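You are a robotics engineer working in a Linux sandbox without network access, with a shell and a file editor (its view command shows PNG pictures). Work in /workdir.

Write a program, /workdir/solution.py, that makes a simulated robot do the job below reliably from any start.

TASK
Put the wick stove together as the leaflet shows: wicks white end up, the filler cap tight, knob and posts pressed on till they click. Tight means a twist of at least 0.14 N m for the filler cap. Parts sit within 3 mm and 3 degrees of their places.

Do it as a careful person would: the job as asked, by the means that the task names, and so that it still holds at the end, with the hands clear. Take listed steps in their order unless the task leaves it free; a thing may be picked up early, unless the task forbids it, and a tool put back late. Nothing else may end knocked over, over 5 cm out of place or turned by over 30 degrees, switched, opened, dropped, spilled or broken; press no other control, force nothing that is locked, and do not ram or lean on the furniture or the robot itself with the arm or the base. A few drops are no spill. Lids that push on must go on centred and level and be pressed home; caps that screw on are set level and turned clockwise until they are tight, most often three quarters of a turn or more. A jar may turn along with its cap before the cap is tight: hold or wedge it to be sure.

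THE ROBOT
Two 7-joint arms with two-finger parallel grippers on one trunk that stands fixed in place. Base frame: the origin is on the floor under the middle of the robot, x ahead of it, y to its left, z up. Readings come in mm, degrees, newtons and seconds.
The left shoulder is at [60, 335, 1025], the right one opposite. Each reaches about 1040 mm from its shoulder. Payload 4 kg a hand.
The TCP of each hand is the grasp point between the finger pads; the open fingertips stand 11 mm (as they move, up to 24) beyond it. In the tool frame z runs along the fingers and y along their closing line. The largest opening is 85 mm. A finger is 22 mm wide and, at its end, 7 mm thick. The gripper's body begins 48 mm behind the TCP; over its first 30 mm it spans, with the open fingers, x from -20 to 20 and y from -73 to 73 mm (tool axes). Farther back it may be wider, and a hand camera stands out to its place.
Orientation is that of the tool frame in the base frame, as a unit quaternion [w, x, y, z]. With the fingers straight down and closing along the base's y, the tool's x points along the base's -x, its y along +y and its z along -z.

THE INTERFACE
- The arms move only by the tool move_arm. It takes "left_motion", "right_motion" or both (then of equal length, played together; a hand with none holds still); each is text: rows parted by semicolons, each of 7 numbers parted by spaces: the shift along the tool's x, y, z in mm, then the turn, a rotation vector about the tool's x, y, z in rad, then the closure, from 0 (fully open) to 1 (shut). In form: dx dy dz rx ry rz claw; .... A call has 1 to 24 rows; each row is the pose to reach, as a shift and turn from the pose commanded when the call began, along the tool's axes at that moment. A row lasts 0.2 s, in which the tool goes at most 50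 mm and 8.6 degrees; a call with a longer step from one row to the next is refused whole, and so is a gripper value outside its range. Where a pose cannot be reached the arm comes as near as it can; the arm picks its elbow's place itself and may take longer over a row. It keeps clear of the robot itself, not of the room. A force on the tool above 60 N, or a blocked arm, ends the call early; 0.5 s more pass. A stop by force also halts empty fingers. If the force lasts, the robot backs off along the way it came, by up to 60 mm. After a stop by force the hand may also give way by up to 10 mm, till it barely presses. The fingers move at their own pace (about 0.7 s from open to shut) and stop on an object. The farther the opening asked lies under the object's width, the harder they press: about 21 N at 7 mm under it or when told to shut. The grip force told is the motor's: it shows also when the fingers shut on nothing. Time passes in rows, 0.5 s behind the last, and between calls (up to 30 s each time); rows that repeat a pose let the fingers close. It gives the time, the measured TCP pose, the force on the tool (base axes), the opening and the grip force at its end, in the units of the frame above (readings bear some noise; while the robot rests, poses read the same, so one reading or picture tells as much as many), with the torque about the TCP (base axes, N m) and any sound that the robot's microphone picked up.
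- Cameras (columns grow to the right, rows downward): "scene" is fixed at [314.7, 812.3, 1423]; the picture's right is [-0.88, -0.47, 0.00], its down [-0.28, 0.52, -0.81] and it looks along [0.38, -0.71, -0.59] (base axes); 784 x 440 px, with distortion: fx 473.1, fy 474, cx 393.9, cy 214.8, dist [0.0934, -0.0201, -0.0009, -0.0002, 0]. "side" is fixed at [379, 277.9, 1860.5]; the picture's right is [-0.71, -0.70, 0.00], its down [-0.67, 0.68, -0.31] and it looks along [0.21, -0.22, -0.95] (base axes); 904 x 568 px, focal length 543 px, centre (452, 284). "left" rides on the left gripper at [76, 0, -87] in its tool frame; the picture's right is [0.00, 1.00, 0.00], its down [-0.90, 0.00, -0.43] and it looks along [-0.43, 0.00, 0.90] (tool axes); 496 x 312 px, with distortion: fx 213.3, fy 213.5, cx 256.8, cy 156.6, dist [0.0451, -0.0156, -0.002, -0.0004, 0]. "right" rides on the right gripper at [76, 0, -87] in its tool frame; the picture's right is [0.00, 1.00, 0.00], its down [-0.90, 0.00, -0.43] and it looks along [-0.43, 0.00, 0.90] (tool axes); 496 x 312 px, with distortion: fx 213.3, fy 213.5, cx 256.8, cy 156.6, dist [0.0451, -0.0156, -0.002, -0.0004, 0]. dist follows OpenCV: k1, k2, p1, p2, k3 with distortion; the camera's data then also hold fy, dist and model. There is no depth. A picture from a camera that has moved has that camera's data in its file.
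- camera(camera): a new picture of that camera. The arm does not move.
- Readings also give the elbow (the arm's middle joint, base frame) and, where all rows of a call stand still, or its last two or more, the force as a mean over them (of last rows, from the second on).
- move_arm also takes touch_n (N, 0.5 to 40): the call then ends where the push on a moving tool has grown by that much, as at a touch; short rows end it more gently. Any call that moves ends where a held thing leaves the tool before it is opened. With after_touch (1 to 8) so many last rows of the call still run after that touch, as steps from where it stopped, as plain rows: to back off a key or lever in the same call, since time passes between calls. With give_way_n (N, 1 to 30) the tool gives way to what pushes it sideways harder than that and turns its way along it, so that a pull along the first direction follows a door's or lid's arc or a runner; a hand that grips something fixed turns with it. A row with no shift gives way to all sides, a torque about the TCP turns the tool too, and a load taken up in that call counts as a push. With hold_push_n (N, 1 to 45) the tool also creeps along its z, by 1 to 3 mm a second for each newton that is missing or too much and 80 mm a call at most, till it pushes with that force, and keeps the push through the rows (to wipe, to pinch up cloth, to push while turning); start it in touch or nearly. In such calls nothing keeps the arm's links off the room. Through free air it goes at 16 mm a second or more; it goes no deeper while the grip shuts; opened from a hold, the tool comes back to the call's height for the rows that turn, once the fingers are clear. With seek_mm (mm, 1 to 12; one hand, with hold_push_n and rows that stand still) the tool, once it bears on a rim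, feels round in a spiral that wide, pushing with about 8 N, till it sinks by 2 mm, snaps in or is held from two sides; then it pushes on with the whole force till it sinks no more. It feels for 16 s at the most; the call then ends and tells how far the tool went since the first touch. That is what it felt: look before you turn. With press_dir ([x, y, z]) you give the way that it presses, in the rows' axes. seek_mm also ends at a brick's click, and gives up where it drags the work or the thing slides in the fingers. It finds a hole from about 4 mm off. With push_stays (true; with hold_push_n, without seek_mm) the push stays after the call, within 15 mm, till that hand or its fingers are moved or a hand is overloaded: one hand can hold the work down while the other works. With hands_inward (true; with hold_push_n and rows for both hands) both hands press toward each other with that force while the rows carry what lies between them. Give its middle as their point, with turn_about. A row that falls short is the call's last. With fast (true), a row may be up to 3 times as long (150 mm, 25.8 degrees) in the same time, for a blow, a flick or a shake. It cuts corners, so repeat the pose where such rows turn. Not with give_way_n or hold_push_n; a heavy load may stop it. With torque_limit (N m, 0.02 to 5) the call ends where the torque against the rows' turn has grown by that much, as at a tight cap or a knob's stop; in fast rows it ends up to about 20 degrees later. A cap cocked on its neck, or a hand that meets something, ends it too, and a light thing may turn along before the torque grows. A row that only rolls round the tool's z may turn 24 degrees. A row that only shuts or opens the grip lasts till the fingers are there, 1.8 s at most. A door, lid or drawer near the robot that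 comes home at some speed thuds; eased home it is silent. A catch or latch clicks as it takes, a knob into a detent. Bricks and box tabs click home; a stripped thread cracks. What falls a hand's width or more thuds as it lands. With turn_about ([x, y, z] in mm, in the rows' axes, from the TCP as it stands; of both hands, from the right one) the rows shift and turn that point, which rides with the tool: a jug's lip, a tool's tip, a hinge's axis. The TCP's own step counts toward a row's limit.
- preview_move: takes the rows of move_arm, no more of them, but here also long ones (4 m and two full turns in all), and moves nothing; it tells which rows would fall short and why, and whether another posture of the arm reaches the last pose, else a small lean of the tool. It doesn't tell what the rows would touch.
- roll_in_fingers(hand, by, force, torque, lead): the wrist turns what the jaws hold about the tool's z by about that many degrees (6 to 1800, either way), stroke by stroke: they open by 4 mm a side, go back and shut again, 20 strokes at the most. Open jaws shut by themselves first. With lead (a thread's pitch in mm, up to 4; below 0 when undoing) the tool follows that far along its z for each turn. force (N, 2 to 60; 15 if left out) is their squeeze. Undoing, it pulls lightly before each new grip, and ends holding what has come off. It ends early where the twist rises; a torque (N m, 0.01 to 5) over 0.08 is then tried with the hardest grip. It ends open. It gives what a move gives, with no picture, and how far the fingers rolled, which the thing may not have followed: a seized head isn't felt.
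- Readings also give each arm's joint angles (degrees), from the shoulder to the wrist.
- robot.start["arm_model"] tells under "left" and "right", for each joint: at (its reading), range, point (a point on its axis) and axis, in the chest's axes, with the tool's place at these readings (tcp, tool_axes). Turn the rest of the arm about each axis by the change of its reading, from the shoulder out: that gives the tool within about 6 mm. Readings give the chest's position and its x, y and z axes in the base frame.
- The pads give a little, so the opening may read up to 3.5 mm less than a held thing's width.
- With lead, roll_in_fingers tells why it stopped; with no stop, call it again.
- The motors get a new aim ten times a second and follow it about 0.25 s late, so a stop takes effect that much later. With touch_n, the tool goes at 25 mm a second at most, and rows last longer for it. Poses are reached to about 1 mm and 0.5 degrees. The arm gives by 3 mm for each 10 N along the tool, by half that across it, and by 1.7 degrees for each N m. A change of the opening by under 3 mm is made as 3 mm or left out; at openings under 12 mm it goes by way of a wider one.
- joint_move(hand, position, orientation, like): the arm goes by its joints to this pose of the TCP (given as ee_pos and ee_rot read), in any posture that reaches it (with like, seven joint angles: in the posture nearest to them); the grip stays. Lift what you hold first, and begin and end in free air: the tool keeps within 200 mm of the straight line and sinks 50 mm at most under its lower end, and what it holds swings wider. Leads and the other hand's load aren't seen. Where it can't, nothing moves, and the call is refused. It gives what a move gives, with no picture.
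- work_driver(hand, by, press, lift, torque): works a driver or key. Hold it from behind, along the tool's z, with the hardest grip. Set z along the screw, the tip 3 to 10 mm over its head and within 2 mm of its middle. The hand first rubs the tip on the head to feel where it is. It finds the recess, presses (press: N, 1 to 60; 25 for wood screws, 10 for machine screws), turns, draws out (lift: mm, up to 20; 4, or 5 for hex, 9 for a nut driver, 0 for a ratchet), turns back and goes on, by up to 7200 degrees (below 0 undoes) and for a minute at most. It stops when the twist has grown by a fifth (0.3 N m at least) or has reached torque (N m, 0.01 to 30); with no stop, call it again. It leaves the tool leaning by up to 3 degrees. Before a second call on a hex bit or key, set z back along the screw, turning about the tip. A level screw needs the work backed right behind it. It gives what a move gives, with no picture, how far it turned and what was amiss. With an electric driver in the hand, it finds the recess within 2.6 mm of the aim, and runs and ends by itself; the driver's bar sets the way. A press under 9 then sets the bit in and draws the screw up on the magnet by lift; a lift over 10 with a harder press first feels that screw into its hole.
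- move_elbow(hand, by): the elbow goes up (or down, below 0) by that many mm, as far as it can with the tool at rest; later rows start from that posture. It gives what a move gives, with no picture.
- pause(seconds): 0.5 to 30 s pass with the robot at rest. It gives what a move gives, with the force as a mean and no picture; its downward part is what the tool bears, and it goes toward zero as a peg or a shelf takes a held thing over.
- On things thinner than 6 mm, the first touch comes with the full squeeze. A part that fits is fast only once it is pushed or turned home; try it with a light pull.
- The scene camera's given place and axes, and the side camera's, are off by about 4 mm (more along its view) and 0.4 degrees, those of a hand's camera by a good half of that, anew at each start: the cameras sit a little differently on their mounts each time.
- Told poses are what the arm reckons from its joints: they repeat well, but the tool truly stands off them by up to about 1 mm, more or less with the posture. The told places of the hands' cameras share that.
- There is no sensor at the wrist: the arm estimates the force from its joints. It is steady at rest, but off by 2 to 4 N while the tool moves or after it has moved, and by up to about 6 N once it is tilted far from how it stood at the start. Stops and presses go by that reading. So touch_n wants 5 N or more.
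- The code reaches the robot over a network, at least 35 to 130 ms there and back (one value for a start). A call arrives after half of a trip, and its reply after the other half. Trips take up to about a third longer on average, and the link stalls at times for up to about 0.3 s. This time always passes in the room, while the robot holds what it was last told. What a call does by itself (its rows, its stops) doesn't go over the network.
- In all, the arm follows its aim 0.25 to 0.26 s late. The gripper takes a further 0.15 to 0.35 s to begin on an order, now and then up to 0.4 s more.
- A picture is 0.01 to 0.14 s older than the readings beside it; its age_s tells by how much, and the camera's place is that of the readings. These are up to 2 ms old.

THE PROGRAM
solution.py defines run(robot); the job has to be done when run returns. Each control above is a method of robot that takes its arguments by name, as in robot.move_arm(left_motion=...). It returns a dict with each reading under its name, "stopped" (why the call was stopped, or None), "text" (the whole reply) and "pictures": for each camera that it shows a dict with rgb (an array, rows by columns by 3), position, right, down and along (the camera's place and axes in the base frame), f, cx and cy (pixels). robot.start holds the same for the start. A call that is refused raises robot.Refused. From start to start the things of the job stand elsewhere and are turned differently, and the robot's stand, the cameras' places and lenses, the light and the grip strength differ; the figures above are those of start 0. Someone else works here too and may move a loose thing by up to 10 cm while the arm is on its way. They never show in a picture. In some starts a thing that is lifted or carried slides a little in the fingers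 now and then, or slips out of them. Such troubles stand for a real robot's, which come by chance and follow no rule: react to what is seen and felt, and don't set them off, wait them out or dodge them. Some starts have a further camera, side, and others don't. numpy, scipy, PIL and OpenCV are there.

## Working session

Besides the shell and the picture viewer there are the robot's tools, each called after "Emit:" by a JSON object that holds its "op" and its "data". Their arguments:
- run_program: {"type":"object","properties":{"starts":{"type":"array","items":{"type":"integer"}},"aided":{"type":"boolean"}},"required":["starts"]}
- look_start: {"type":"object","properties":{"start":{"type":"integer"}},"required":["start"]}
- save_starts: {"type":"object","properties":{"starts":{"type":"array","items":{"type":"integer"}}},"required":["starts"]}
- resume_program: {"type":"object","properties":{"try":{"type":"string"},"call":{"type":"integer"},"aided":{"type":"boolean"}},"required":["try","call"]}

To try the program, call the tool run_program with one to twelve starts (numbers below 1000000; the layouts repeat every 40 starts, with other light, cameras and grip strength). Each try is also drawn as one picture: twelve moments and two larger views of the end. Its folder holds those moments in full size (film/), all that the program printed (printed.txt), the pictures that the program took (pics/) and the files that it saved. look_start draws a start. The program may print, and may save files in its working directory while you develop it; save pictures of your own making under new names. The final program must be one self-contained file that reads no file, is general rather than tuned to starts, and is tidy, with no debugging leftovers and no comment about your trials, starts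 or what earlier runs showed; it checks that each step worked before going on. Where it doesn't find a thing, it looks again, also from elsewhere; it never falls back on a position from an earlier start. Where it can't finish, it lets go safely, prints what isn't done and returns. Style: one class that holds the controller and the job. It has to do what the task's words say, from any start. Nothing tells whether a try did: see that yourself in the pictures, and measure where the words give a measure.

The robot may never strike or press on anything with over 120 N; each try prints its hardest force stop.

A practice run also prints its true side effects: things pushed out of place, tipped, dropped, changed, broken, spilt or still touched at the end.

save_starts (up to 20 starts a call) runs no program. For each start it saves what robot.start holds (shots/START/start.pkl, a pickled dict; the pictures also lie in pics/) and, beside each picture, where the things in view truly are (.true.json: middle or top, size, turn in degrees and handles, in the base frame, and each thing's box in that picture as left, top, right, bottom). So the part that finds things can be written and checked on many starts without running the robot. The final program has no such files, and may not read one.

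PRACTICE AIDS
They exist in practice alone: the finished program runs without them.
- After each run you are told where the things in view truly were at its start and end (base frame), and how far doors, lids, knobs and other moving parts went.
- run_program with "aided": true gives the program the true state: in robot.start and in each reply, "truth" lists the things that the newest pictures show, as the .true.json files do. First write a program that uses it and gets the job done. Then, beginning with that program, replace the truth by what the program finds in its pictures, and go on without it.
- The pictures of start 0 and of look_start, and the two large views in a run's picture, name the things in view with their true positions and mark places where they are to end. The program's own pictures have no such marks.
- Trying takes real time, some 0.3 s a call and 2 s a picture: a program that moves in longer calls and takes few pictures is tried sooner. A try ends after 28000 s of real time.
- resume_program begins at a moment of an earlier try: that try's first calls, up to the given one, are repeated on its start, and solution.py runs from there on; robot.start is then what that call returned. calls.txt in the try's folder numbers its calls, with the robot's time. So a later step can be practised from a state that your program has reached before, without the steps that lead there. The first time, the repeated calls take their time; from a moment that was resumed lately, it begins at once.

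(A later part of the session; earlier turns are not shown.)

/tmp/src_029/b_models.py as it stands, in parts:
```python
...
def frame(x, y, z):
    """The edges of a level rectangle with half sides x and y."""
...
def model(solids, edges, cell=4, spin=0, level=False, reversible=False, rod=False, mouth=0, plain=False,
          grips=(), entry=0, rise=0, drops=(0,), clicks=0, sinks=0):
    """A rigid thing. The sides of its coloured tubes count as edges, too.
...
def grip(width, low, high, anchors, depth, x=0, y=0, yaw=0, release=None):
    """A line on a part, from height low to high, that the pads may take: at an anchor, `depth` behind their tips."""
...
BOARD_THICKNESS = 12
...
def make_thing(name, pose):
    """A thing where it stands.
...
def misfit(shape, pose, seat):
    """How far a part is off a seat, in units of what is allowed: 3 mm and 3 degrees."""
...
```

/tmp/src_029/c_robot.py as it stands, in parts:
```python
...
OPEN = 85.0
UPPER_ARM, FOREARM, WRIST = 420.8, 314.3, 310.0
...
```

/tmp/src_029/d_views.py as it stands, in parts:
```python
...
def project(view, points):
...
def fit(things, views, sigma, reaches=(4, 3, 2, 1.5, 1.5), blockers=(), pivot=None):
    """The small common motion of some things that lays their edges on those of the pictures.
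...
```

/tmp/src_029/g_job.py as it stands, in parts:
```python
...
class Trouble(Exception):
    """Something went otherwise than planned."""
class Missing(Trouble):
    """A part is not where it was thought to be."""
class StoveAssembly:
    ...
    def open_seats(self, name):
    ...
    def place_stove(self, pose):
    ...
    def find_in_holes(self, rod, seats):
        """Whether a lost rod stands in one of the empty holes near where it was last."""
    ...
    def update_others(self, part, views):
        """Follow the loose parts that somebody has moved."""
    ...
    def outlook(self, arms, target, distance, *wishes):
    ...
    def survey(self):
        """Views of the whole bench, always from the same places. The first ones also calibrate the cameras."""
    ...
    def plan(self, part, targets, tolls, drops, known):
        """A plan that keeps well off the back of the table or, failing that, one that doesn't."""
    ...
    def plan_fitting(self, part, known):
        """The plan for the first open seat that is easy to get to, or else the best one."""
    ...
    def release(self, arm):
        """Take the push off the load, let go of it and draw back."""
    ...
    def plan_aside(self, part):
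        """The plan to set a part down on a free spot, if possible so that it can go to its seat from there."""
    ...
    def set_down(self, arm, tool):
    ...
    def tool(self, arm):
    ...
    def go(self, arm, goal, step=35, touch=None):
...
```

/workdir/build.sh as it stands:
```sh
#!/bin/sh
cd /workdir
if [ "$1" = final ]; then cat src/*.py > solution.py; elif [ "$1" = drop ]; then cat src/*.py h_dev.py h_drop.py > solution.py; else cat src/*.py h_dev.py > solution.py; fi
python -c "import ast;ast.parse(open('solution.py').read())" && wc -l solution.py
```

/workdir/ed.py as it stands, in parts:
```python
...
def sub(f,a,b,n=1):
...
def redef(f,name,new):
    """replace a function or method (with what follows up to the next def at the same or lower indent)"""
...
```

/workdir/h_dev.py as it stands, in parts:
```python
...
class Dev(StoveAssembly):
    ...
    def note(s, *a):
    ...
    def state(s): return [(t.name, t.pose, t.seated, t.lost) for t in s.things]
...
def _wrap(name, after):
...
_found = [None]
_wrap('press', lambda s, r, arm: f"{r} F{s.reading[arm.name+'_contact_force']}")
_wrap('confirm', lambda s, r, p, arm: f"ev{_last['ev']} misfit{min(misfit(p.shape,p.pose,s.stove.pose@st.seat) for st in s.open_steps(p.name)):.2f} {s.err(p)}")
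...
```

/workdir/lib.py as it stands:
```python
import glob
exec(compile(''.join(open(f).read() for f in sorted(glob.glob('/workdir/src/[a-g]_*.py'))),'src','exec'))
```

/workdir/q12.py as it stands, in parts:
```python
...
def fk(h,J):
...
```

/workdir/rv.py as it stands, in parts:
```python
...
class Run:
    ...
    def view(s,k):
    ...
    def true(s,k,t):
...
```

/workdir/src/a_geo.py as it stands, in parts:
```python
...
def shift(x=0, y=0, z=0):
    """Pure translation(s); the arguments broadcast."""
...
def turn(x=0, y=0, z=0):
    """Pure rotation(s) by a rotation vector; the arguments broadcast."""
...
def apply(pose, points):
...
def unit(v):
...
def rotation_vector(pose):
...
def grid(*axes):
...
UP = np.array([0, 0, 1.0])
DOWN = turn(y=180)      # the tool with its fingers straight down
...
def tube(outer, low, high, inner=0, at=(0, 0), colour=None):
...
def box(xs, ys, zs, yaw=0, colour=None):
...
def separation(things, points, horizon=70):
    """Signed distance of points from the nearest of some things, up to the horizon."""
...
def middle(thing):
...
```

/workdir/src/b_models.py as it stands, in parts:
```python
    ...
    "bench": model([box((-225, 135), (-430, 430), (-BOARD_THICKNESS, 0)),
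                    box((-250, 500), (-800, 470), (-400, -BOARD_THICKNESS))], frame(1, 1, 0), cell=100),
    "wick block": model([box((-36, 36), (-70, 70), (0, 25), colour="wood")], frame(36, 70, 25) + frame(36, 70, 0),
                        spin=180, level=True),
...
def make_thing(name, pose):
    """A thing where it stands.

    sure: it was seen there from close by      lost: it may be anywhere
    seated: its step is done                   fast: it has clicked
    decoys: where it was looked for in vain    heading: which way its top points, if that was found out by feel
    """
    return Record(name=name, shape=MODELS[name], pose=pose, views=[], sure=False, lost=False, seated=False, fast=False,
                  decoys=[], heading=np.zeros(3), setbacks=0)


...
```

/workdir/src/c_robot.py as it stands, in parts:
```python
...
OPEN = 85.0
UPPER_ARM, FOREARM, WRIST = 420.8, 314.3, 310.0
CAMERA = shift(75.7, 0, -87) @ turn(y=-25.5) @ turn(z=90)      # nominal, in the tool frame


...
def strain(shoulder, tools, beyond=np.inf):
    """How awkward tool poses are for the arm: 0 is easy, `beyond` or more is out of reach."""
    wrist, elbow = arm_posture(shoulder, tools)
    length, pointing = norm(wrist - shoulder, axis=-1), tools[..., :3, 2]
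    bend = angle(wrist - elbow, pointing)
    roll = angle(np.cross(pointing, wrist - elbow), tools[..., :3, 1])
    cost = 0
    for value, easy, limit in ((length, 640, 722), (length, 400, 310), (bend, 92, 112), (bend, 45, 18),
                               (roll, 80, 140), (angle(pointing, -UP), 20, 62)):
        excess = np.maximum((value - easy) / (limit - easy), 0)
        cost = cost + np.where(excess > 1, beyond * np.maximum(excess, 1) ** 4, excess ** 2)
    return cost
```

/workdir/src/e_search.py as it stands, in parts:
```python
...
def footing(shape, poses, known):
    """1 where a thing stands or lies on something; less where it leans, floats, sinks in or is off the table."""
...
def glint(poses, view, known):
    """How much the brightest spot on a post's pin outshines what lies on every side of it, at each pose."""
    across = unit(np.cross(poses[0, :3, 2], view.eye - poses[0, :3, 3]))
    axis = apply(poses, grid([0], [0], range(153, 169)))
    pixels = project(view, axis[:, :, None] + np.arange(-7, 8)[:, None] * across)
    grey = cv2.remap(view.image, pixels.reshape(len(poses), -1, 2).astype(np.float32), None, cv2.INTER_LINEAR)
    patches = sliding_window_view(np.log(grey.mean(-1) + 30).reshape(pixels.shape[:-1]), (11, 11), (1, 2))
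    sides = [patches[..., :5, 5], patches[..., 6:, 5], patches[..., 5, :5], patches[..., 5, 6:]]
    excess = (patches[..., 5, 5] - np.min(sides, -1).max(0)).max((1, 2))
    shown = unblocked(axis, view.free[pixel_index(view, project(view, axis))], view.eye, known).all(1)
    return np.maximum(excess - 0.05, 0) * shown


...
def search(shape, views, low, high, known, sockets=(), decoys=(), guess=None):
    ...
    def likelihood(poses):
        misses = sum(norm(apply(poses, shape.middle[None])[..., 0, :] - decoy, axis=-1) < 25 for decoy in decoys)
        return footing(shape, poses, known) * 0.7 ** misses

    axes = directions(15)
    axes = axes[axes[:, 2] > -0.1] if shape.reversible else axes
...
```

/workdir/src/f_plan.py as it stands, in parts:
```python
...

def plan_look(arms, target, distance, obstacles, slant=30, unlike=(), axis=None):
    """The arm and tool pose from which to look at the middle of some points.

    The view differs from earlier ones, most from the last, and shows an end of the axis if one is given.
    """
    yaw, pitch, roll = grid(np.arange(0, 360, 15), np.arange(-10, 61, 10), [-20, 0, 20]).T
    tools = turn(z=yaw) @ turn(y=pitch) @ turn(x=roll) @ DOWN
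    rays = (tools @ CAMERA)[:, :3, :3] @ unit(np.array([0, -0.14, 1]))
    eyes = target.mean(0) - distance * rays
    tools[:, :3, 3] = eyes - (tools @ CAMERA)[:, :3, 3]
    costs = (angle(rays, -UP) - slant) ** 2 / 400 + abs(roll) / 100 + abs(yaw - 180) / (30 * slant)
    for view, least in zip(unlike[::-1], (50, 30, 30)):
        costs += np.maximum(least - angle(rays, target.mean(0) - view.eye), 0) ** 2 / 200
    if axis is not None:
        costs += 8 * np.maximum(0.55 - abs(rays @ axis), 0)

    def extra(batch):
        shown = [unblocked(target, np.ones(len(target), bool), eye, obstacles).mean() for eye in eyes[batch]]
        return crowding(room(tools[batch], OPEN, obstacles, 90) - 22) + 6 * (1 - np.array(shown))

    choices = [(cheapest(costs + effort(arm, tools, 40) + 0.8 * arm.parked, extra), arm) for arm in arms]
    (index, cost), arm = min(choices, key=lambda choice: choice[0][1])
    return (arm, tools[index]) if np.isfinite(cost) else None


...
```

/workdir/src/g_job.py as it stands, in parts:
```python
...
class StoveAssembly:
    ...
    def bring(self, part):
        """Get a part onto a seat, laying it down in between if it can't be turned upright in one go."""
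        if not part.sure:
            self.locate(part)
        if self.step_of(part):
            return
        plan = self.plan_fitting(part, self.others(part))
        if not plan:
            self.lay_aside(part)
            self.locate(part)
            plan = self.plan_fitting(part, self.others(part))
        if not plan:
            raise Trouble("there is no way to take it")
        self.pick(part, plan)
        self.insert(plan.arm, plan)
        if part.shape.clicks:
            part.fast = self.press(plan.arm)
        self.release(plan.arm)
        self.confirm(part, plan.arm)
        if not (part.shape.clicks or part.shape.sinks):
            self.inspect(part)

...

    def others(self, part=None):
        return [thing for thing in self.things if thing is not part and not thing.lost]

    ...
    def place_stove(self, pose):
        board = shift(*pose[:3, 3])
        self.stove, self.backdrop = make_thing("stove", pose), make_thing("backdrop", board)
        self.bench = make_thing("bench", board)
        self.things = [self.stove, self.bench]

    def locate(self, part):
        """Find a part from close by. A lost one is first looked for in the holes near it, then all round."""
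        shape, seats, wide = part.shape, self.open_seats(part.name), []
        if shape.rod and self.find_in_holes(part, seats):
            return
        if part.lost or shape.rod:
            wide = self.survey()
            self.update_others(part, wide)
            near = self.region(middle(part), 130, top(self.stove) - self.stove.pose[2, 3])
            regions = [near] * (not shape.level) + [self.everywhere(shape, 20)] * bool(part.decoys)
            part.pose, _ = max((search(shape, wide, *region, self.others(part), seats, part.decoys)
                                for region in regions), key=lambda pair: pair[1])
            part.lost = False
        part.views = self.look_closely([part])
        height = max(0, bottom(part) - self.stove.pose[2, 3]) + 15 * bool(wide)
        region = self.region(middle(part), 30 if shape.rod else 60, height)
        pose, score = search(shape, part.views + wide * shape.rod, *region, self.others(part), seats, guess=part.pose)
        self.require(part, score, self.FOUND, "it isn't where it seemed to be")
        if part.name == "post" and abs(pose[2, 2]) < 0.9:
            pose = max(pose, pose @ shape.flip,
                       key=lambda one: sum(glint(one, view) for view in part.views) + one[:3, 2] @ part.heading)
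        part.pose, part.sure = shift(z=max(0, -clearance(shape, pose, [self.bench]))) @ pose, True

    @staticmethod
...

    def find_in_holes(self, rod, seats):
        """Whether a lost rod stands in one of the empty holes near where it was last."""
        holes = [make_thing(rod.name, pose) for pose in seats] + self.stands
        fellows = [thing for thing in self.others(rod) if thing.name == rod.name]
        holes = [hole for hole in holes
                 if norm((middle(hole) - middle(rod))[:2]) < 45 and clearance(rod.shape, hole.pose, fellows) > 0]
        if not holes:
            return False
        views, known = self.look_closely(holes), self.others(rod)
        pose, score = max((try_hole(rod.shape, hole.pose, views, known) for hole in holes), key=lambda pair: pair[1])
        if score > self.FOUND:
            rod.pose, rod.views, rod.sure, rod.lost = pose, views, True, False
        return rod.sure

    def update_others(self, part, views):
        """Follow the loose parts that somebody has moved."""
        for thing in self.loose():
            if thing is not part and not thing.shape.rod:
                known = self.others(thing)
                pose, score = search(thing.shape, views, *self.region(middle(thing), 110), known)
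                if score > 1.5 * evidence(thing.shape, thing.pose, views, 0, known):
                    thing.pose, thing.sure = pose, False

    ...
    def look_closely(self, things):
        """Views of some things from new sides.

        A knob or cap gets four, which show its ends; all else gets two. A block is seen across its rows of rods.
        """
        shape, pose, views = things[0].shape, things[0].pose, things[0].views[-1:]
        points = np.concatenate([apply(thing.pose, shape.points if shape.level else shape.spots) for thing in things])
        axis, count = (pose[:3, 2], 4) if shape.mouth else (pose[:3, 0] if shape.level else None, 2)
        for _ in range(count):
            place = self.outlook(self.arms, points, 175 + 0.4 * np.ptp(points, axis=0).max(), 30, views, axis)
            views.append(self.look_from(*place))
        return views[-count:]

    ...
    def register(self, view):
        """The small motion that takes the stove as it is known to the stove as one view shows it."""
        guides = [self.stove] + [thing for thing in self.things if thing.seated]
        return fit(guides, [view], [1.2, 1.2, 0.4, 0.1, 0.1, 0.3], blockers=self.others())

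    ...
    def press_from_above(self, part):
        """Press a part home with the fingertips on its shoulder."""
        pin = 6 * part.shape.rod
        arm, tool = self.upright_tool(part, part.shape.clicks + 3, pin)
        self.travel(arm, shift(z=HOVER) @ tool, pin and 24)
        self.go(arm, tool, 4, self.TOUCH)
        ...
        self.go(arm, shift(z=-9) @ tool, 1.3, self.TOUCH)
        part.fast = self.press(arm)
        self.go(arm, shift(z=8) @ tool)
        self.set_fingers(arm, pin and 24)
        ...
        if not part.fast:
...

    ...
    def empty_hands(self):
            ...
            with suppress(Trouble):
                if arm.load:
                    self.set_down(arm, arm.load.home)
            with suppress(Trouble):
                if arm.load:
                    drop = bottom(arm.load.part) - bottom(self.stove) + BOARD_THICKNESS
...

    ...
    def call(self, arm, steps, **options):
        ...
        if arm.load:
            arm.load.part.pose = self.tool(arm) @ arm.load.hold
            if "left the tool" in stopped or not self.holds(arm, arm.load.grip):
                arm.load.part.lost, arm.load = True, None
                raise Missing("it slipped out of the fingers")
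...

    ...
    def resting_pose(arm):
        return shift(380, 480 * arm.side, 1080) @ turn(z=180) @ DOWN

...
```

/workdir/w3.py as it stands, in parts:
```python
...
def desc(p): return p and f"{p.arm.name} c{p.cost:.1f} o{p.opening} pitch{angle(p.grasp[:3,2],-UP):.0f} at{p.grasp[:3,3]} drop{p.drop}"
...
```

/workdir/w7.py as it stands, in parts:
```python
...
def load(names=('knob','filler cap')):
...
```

```bash
cd /workdir && python - <<'E'
exec(open('q12.py').read().split('rows=[]')[0])
print(fk('left',[69, 59, -34, 66, 77, 99, 40]).round()[3:], fk('left',[74, 68, -32, 40, 77, 104, 49]).round()[3:])
print(fk('right',[-23, 6, 2, 94, 0, 80, 26]).round())
print(fk('right',[-58, 46, 8, 90, -48, 72, -28]).round()[3:]-[664,-20,742])
E
grep -n "^93 \|^1178 " runs/029_start125/moves.txt | cut -c1-100; python - <<'E'
import pickle
AM=pickle.load(open('/workdir/shots/0/start.pkl','rb'))['arm_model']; print(AM['right'])
E
```

```text
[[ 195.   -3. 1245.]
 [ 145. -185. 1156.]
 [ 122. -277. 1110.]
 [ 253. -232. 1015.]] [[ 173.  -42. 1186.]
 [ 152. -245. 1143.]
 [ 144. -348. 1120.]
 [ 267. -294. 1020.]]
[[  60. -330.  897.]
 [  58. -335. 1025.]
 [  76. -349. 1234.]
 [  99. -352. 1443.]
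 [ 287. -433. 1407.]
 [ 382. -477. 1389.]
 [ 382. -478. 1221.]]
[[-448. -570.  575.]
 [-391. -704.  425.]
 [-365. -774.  350.]
 [-287. -690.  227.]]
76:93 t283.8 move_ l n24  p[362.0, -196.1, 938.5] F[-4.2, 3.4, 1.5] w42.2 f0.0 J[69, 59, -34, 66, 77
{'at': [-1.46, 19.95, -39.75, 83.96, 12.79, 80.56, 141.26], 'range': [[-175.0, 175.0], [-126.0, 126.0], [-175.0, 175.0], [2.0, 145.0], [-175.0, 175.0], [-117.0, 117.0], [-175.0, 175.0]], 'point': [[60.0, -330.0, -128.4], [59.9, -335.4, 0.0], [131.5, -343.6, 197.8], [199.5, -340.4, 396.9], [356.4, -206.9, 364.5], [437.9, -141.5, 347.4], [438.1, -141.2, 179.9]], 'axis': [[0.0, 0.0, 1.0], [0.0254, 0.9997, 0.0], [-0.3411, 0.0087, -0.94], [-0.5813, 0.7839, 0.2182], [-0.7705, -0.6165, 0.162], [-0.6248, 0.7808, -0.0002], [-0.0017, -0.0011, 1.0]], 'slides': [False, False, False, False, False, False, False], 'tcp': [438.4, -141.0, 37.9], 'tool_axes': [[-1.0, 0.0014, -0.0017], [0.0014, 1.0, 0.0011], [0.0017, 0.0011, -1.0]]}
```

```bash
cd /workdir && python - <<'E'
from ed import *
# furniture
sub('b','''box((-250, 500), (-800, 470), (-400, -BOARD_THICKNESS))], frame(1, 1, 0), cell=100),
''','''box((-250, 500), (-730, 470), (-400, -BOARD_THICKNESS))], frame(1, 1, 0), cell=100),
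    "counter": model([box((-700, -290), (-1000, -580), (0, 185)), box((-700, -370), (-1000, -760), (185, 340))],
                     frame(1, 1, 0), cell=100),
    "pot": model([tube(135, 0, 220, at=(290, -540))], frame(1, 1, 0), cell=30),
''')
sub('g','''        self.things = [self.stove, self.bench]
''','''        self.things = [self.stove, self.bench, make_thing("counter", board), make_thing("pot", board)]
''')
# the other arm
sub('c','''UPPER_ARM, FOREARM, WRIST = 420.8, 314.3, 310.0
''','''UPPER_ARM, FOREARM, WRIST = 420.8, 314.3, 310.0
REST = np.array([380, 480, 1080])       # where the left hand waits; the right one waits opposite
''')
sub('c','''    cost = 0
    for value, easy, limit in ((length, 640, 722), (length, 400, 310), (bend, 92, 112), (bend, 45, 18),
''','''    other_arm = np.array([shoulder[:2], REST[:2] * [1, np.sign(shoulder[1])]]) * [1, -1]
    gap = norm(wrist[..., None, :2] - other_arm, axis=-1).min(-1)
    cost = 0
    for value, easy, limit in ((length, 640, 722), (length, 400, 310), (bend, 92, 112), (bend, 45, 18), (gap, 240, 185),
''')
sub('g','shift(380, 480 * arm.side, 1080) @ turn(z=180) @ DOWN','shift(*REST * [1, arm.side, 1]) @ turn(z=180) @ DOWN')
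# twins
sub('e','''        misses = sum(norm(apply(poses, shape.middle[None])[..., 0, :] - decoy, axis=-1) < 25 for decoy in decoys)
        return footing(shape, poses, known) * 0.7 ** misses
''','''        misses = sum(norm(apply(poses, shape.middle[None])[..., 0, :] - decoy, axis=-1) < 25 for decoy in decoys)
        taken = separation([thing for thing in known if thing.shape is shape], apply(poses, shape.spots), 1) < 1
        return footing(shape, poses, known) * 0.7 ** misses * (taken.mean(-1) < 0.3)
''')
# glint only across the axis
sub('e','''    across = unit(np.cross(poses[0, :3, 2], view.eye - poses[0, :3, 3]))
    axis = apply(poses, grid([0], [0], range(153, 169)))
    pixels = project(view, axis[:, :, None] + np.arange(-7, 8)[:, None] * across)
''','''    axis = apply(poses, grid([0], [0], range(153, 169)))
    across = np.cross(poses[0, :3, 2], unit(view.eye - axis.mean((0, 1))))
    pixels = project(view, axis[:, :, None] + np.arange(-7, 8)[:, None] * unit(across))
''')
sub('e','''    return np.maximum(excess - 0.05, 0) * shown
''','''    return np.maximum(excess - 0.05, 0) * shown * norm(across) ** 4
''')
sub('g','''        if part.name == "post" and abs(pose[2, 2]) < 0.9:
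            pose = max(pose, pose @ shape.flip,
                       key=lambda one: sum(glint(one, view) for view in part.views) + one[:3, 2] @ part.heading)
''','''        if part.name == "post" and abs(pose[2, 2]) < 0.9:
            ways = np.array([pose, pose @ shape.flip @ shift(z=shape.height - shape.clicks)])
            glints = sum(glint(ways, view, self.others(part)) for view in part.views)
            pose = ways[np.argmax(glints + 0.1 * ways[:, :3, 2] @ part.heading + [0.01, 0])]
''')
sub('g','''        A knob or cap gets four, which show its ends; all else gets two. A block is seen across its rows of rods.
''','''        A knob or cap gets four, which show its ends; all else gets two. Rows of rods and fallen rods are seen across.
''')
sub('g','''        axis, count = (pose[:3, 2], 4) if shape.mouth else (pose[:3, 0] if shape.level else None, 2)
''','''        across = pose[:3, 0] * shape.level + np.cross(pose[:3, 2], UP) * shape.rod
        axis, count = (pose[:3, 2], 4) if shape.mouth else (across, 2)
''')
sub('f','unlike=(), axis=None):','unlike=(), axis=(0, 0, 0)):')
sub('f','''    The view differs from earlier ones, most from the last, and shows an end of the axis if one is given.''','''    The view differs from earlier ones, most from the last, and runs partly along the axis.''')
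sub('f','''    if axis is not None:
        costs += 8 * np.maximum(0.55 - abs(rays @ axis), 0)
''','''    costs += 8 * np.maximum(0.55 * norm(axis) - abs(rays @ axis), 0)
''')
# clicks
sub('g','''        if part.shape.clicks:
            part.fast = self.press(plan.arm)
        self.release(plan.arm)
''','''        if part.shape.clicks:
            self.press(plan.arm, part)
        if part.name == "post" and not part.fast:
            raise Trouble("it doesn't click")
        self.release(plan.arm)
''')
redef('g','press','''
    def press(self, arm, part):
        """Push a part straight down from a light touch, and listen for its click."""
        pose = part.pose
        self.go(arm, shift(z=-21) @ self.tool(arm), 1, self.CLICK)
        part.pose, part.fast = pose, part.fast or "snap" in self.reading["text"]
''')
sub('g','        part.fast = self.press(arm)\n','        self.press(arm, part)\n')
sub('g','''            arm.load.part.pose = self.tool(arm) @ arm.load.hold
''','''            arm.load.part.pose = self.tool(arm) @ arm.load.hold
            arm.load.part.fast |= "snap" in self.reading["text"]
''')
sub('g','''                if arm.load:
                    self.set_down(arm, arm.load.home)
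''','''                if arm.load:
                    arm.load.part.heading = -(arm.load.home @ arm.load.hold)[:3, 2]
                    self.set_down(arm, arm.load.home)
''')
sub('b',"heading: which way its top points, if that was found out by feel","heading: where its top may point, as it didn't fit otherwise")
# the stove may have been pushed
sub('g','''        """Follow the loose parts that somebody has moved."""
''','''        """Follow the stove if it has been pushed aside, and the loose parts that somebody has moved."""
        motion = fit(self.assembly(), views, [8, 8, 0.1, 0.01, 0.01, 5], (8, 8, 6, 4, 3, 2, 1.5), self.others(part))
        if misfit(self.stove.shape, motion @ self.stove.pose, self.stove.pose) > 0.7:
            for thing in self.assembly():
                thing.pose = motion @ thing.pose
''')
sub('g','''        guides = [self.stove] + [thing for thing in self.things if thing.seated]
        return fit(guides, [view],''','''        return fit(self.assembly(), [view],''')
sub('g','''    def others(self, part=None):''','''    def assembly(self):
        return [self.stove] + [thing for thing in self.things if thing.seated]

    def others(self, part=None):''')
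sub('g','''        shape, seats, wide = part.shape, self.open_seats(part.name), []
        if shape.rod and self.find_in_holes(part, seats):
            return
        if part.lost or shape.rod:
            wide = self.survey()
            self.update_others(part, wide)
''','''        shape, wide = part.shape, []
        if shape.rod and self.find_in_holes(part):
            return
        if part.lost or shape.rod:
            wide = self.survey()
            self.update_others(part, wide)
        seats = self.open_seats(part.name)
        if wide:
''')
sub('g','''    def find_in_holes(self, rod, seats):''','''    def find_in_holes(self, rod):''')
sub('g','''for pose in seats] + self.stands''','''for pose in self.open_seats(rod.name)] + self.stands''')
sub('h_dev.py',"""_wrap('press', lambda s, r, arm: f"{r} F""","""_wrap('press', lambda s, r, arm, p: f"{p.fast} F""")
E
cat > q13.py <<'E'
from w3 import *
import re
for tag in ['029_start130','029_start146','029_start121','029_start140','029_start132']:
    R=Run(tag); ks=[k for k,r in R.rec.items() if r['why'][-1:]==('survey',) and 'locate' in r['why']]
    groups=[ks[i:i+8] for i in range(0,len(ks),8)]
    for g in groups[::2]:
        J,part=state(tag,g[0]); V=[R.view(k) for k in g]; t0=time.time()
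        M=fit(J.assembly(),V,[8,8,0.1,0.01,0.01,5],(8,8,6,4,3,2,1.5),J.others(part)); P=J.stove.pose
        print(tag,g[0],part.name,(M@P-P)[:3,3],rotation_vector(M)[2].round(1),round(misfit(J.stove.shape,M@P,P),2),f'{time.time()-t0:.1f}s'); R.cache.clear()
E
python q13.py
```

```text
029_start130 16 knob [-0.06  0.15 -0.07] 0.0 0.06 0.2s
029_start130 86 wick [-0.15  0.29 -0.07] 0.0 0.11 0.6s
029_start130 124 flame spreader [ 0.05  0.25 -0.1 ] 0.0 0.09 0.8s
029_start130 186 post [-0.18 -0.06  0.09] 0.0 0.07 1.0s
029_start130 232 post [1.94 9.65 0.13] -4.3 3.28 1.0s
029_start130 264 post [1.97 9.76 0.14] -4.3 3.31 1.0s
029_start130 298 post [2.14 9.88 0.13] -4.3 3.36 1.1s
029_start130 324 post [2.18 9.85 0.11] -4.2 3.36 1.1s
029_start146 16 knob [ 0.02 -0.05 -0.06] -0.0 0.03 0.2s
029_start146 77 wick [-0.07  0.23 -0.06] 0.0 0.08 0.4s
029_start146 113 inner chimney [-0.03  0.15 -0.05] 0.0 0.05 0.6s
029_start146 151 outer chimney [-0.01  0.32 -0.08] 0.0 0.11 0.8s
029_start146 197 post [0.14 0.28 0.03] 0.1 0.11 1.1s
029_start146 223 post [ 0.04 -0.27  0.04] 0.1 0.09 1.2s
029_start146 251 post [-4.09 -1.7  -0.05] -1.7 1.48 1.3s
029_start146 280 post [-4.11 -1.53  0.03] -1.7 1.46 1.3s
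029_start146 306 post [-4.26 -1.56 -0.03] -1.7 1.51 1.3s
029_start121 16 knob [0.06 0.29 0.04] 0.0 0.1 0.2s
029_start121 68 wick [-0.03  0.32 -0.01] 0.1 0.11 0.3s
029_start121 89 wick [-0.04  0.32 -0.02] 0.1 0.11 0.3s
029_start121 126 wick [-0.03  0.22 -0.01] 0.1 0.08 0.5s
029_start121 156 inner chimney [-0.09  0.25 -0.02] 0.1 0.09 0.6s
029_start121 194 outer chimney [-0.14  0.35 -0.03] 0.1 0.13 0.8s
029_start121 240 post [ 0.05  0.52 -0.03] 0.0 0.17 1.0s
029_start121 266 post [ 0.01  0.48 -0.04] -0.0 0.16 1.2s
029_start121 300 post [-0.22  0.61  0.08] 0.1 0.22 1.3s
029_start121 335 post [-0.27  0.61  0.03] 0.1 0.22 1.3s
029_start121 363 pan support [-0.25  0.63  0.03] 0.2 0.23 1.4s
029_start140 16 knob [ 0.05 -0.17 -0.02] 0.0 0.06 0.1s
029_start140 68 wick [-0.03  0.05 -0.04] 0.2 0.08 0.3s
029_start140 93 wick [ 0.02 -0.13 -0.02] 0.2 0.08 0.3s
029_start140 140 inner chimney [-0.3  -0.19 -0.04] 0.2 0.12 0.6s
029_start140 178 outer chimney [-0.24 -0.07  0.01] 0.3 0.09 0.8s
029_start140 232 post [-0.11 -0.15  0.13] 0.3 0.1 1.1s
029_start140 255 post [-0.12 -0.16  0.17] 0.3 0.1 1.1s
029_start140 296 post [-0.15 -0.    0.19] 0.2 0.08 1.1s
029_start140 323 post [-0.09  0.17  0.24] 0.0 0.1 1.3s
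029_start132 16 knob [-0.03 -0.08 -0.04] -0.1 0.05 0.2s
029_start132 66 wick [-0.2  -0.27 -0.13] -0.1 0.12 0.4s
029_start132 113 inner chimney [-0.07 -0.26 -0.07] -0.1 0.09 0.7s
029_start132 159 heat shield [ 0.19  0.1  -0.14] -0.1 0.09 0.9s
029_start132 199 post [ 0.4  -0.18  0.11] -0.2 0.15 1.1s
029_start132 225 post [ 0.78 -0.1   0.09] 0.2 0.27 1.2s
029_start132 257 post [ 0.81 -0.36  0.1 ] 0.1 0.3 1.3s
029_start132 283 post [ 1.04 -0.26  0.06] 0.1 0.36 1.3s
```

```bash
cd /workdir && cat > h_drop.py <<'E'


# ================================================================== practice only: drop things on purpose
class Drop(Dev):
    def __init__(s, robot):
        super().__init__(robot)
        s.rng = np.random.default_rng(int(abs(robot.start['left_ee_pos'][0] * 1000 + robot.start['right_ee_pos'][1] * 10))); s.left = None
        s.steps = [st for st in s.steps if st.name not in ('wick', 'filler cap', 'flame spreader')]
    def pick(s, part, plan):
        super().pick(part, plan)
        first = not getattr(part, 'dropped', False); part.dropped = True
        s.left = int(s.rng.integers(6, 26 if part.name == 'post' else 16)) if first and part.name in ('knob', 'post') else None
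    def call(s, arm, steps, **o):
        if s.left is None or not arm.load or o: return super().call(arm, steps, **o)
        if s.left >= len(steps) - 1:
            s.left -= len(steps) - 1; return super().call(arm, steps, **o)
        n, s.left = max(s.left - 1, 0), None; steps = steps[:n + 4]; load = arm.load
        claw = np.where(np.arange(len(steps)) >= n, 1 - (load.grip.width + 14) / OPEN, 1.0)
        rows = np.c_[steps[:, :3, 3], np.radians(rotation_vector(steps)), claw]
        s.reading = s.robot.move_arm(**{f"{arm.name}_motion": "; ".join(" ".join(f"{v:.4f}" for v in row) for row in rows)})
        load.part.pose = s.tool(arm) @ load.hold; load.part.lost = True; arm.load = None; arm.parked = False; arm.opening = load.grip.width + 14
        s.note('DROP', load.part.name, middle(load.part) - s.stove.pose[:3, 3])
        raise Missing("it slipped out of the fingers")
    def complete(s, name):
        s.ATTEMPTS = 5
        try: super().complete(name)
        except Trouble as e:
            s.note('GAVE UP', name); print('GAVE UP', name)
            if name == 'post': raise
            s.steps = [st for st in s.steps if st.name != name]
Dev = Drop
E
./build.sh drop
cat > q14.py <<'E'
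from w3 import *
def st(tag,k):
    J,part=state(tag,k); b=shift(*J.stove.pose[:3,3]); J.things+= [make_thing('counter',b),make_thing('pot',b)]; part.lost=False; return J,part
for tag,k in [('029_start125',28),('029_start123',322),('029_start123',260),('029_start121',276)]:
    J,part=st(tag,k); t0=time.time(); p=J.plan_fitting(part,J.others(part)); print(tag,k,part.name,middle(part)-J.stove.pose[:3,3],desc(p),f'{time.time()-t0:.0f}s')
    if not p: p=J.plan_aside(part); print('  aside',desc(p),p and p.goal[:3,3]-J.stove.pose[:3,3],f'{time.time()-t0:.0f}s')
    print('  look',[ (a.name,t[:3,3]) for a,t in [J.outlook(J.arms,apply(part.pose,part.shape.spots),240,30,[],np.cross(part.pose[:3,2],UP))]])
# outlooks
for s in (0,3,5,7,10):
    import glob
    t=json.load(open(glob.glob(f'shots/{s}/pics/*side*.true.json')[0])); t=t['things'] if isinstance(t,dict) else t
    S=np.array([u for u in t if u['name']=='support post'][0]['centre'])+[60,310,-82]
    J,_=state('029_start125',28); J.place_stove(shift(*S))
    print(s,S,[(J.outlook([arm],S[None]+[x,arm.side*y,0],410,10)[1][:3,3]-S).round().tolist() for arm,(x,y) in product(J.arms[1:],[(-70,400),(100,340),(100,120),(-70,110)])])
E
python q14.py
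```

```text
1877 solution.py
029_start125 28 knob [-199.25 -357.95    8.63] None 0s
  aside left c8.2 o42 pitch135 at[ -6.36   6.36 -12.58] drop8 [-166.01 -106.01   13.  ] 29s
  look [('right', array([ 435.83, -227.58,  890.  ]))]
029_start123 322 post [-163.06 -544.84   -6.  ] None 1s
  aside right c7.1 o28 pitch90 at[23.19  0.   84.  ] drop0 [ -78. -200.    6.] 48s
  look [('right', array([ 506.29, -617.62,  867.72]))]
029_start123 260 post [-161.2  -539.11   -6.22] None 1s
  aside right c7.3 o28 pitch90 at[23.19  0.   84.  ] drop0 [-100. -642.   -6.] 74s
  look [('right', array([ 507.74, -611.48,  868.17]))]
029_start121 276 post [  62.52 -521.83   -6.04] right c4.7 o28 pitch60 at[21.53  0.   87.89] drop0 9s
  look [('right', array([ 634.33, -510.12,  869.06]))]
0 [764.  30. 742.] [[-177.0, -429.0, 287.0], [-11.0, -340.0, 287.0], [-7.0, -149.0, 287.0], [-181.0, -110.0, 287.0]]
3 [664. -20. 742.] [[-76.0, -400.0, 308.0], [-11.0, -340.0, 287.0], [-11.0, -120.0, 287.0], [-76.0, -110.0, 308.0]]
5 [614. 130. 742.] [[-76.0, -400.0, 308.0], [-11.0, -340.0, 287.0], [-11.0, -120.0, 287.0], [-76.0, -110.0, 308.0]]
7 [714. 130. 742.] [[-76.0, -400.0, 308.0], [-11.0, -340.0, 287.0], [-7.0, -149.0, 287.0], [-181.0, -110.0, 287.0]]
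10 [564. -20. 742.] [[-76.0, -400.0, 308.0], [94.0, -340.0, 308.0], [-11.0, -120.0, 287.0], [-76.0, -110.0, 308.0]]
```

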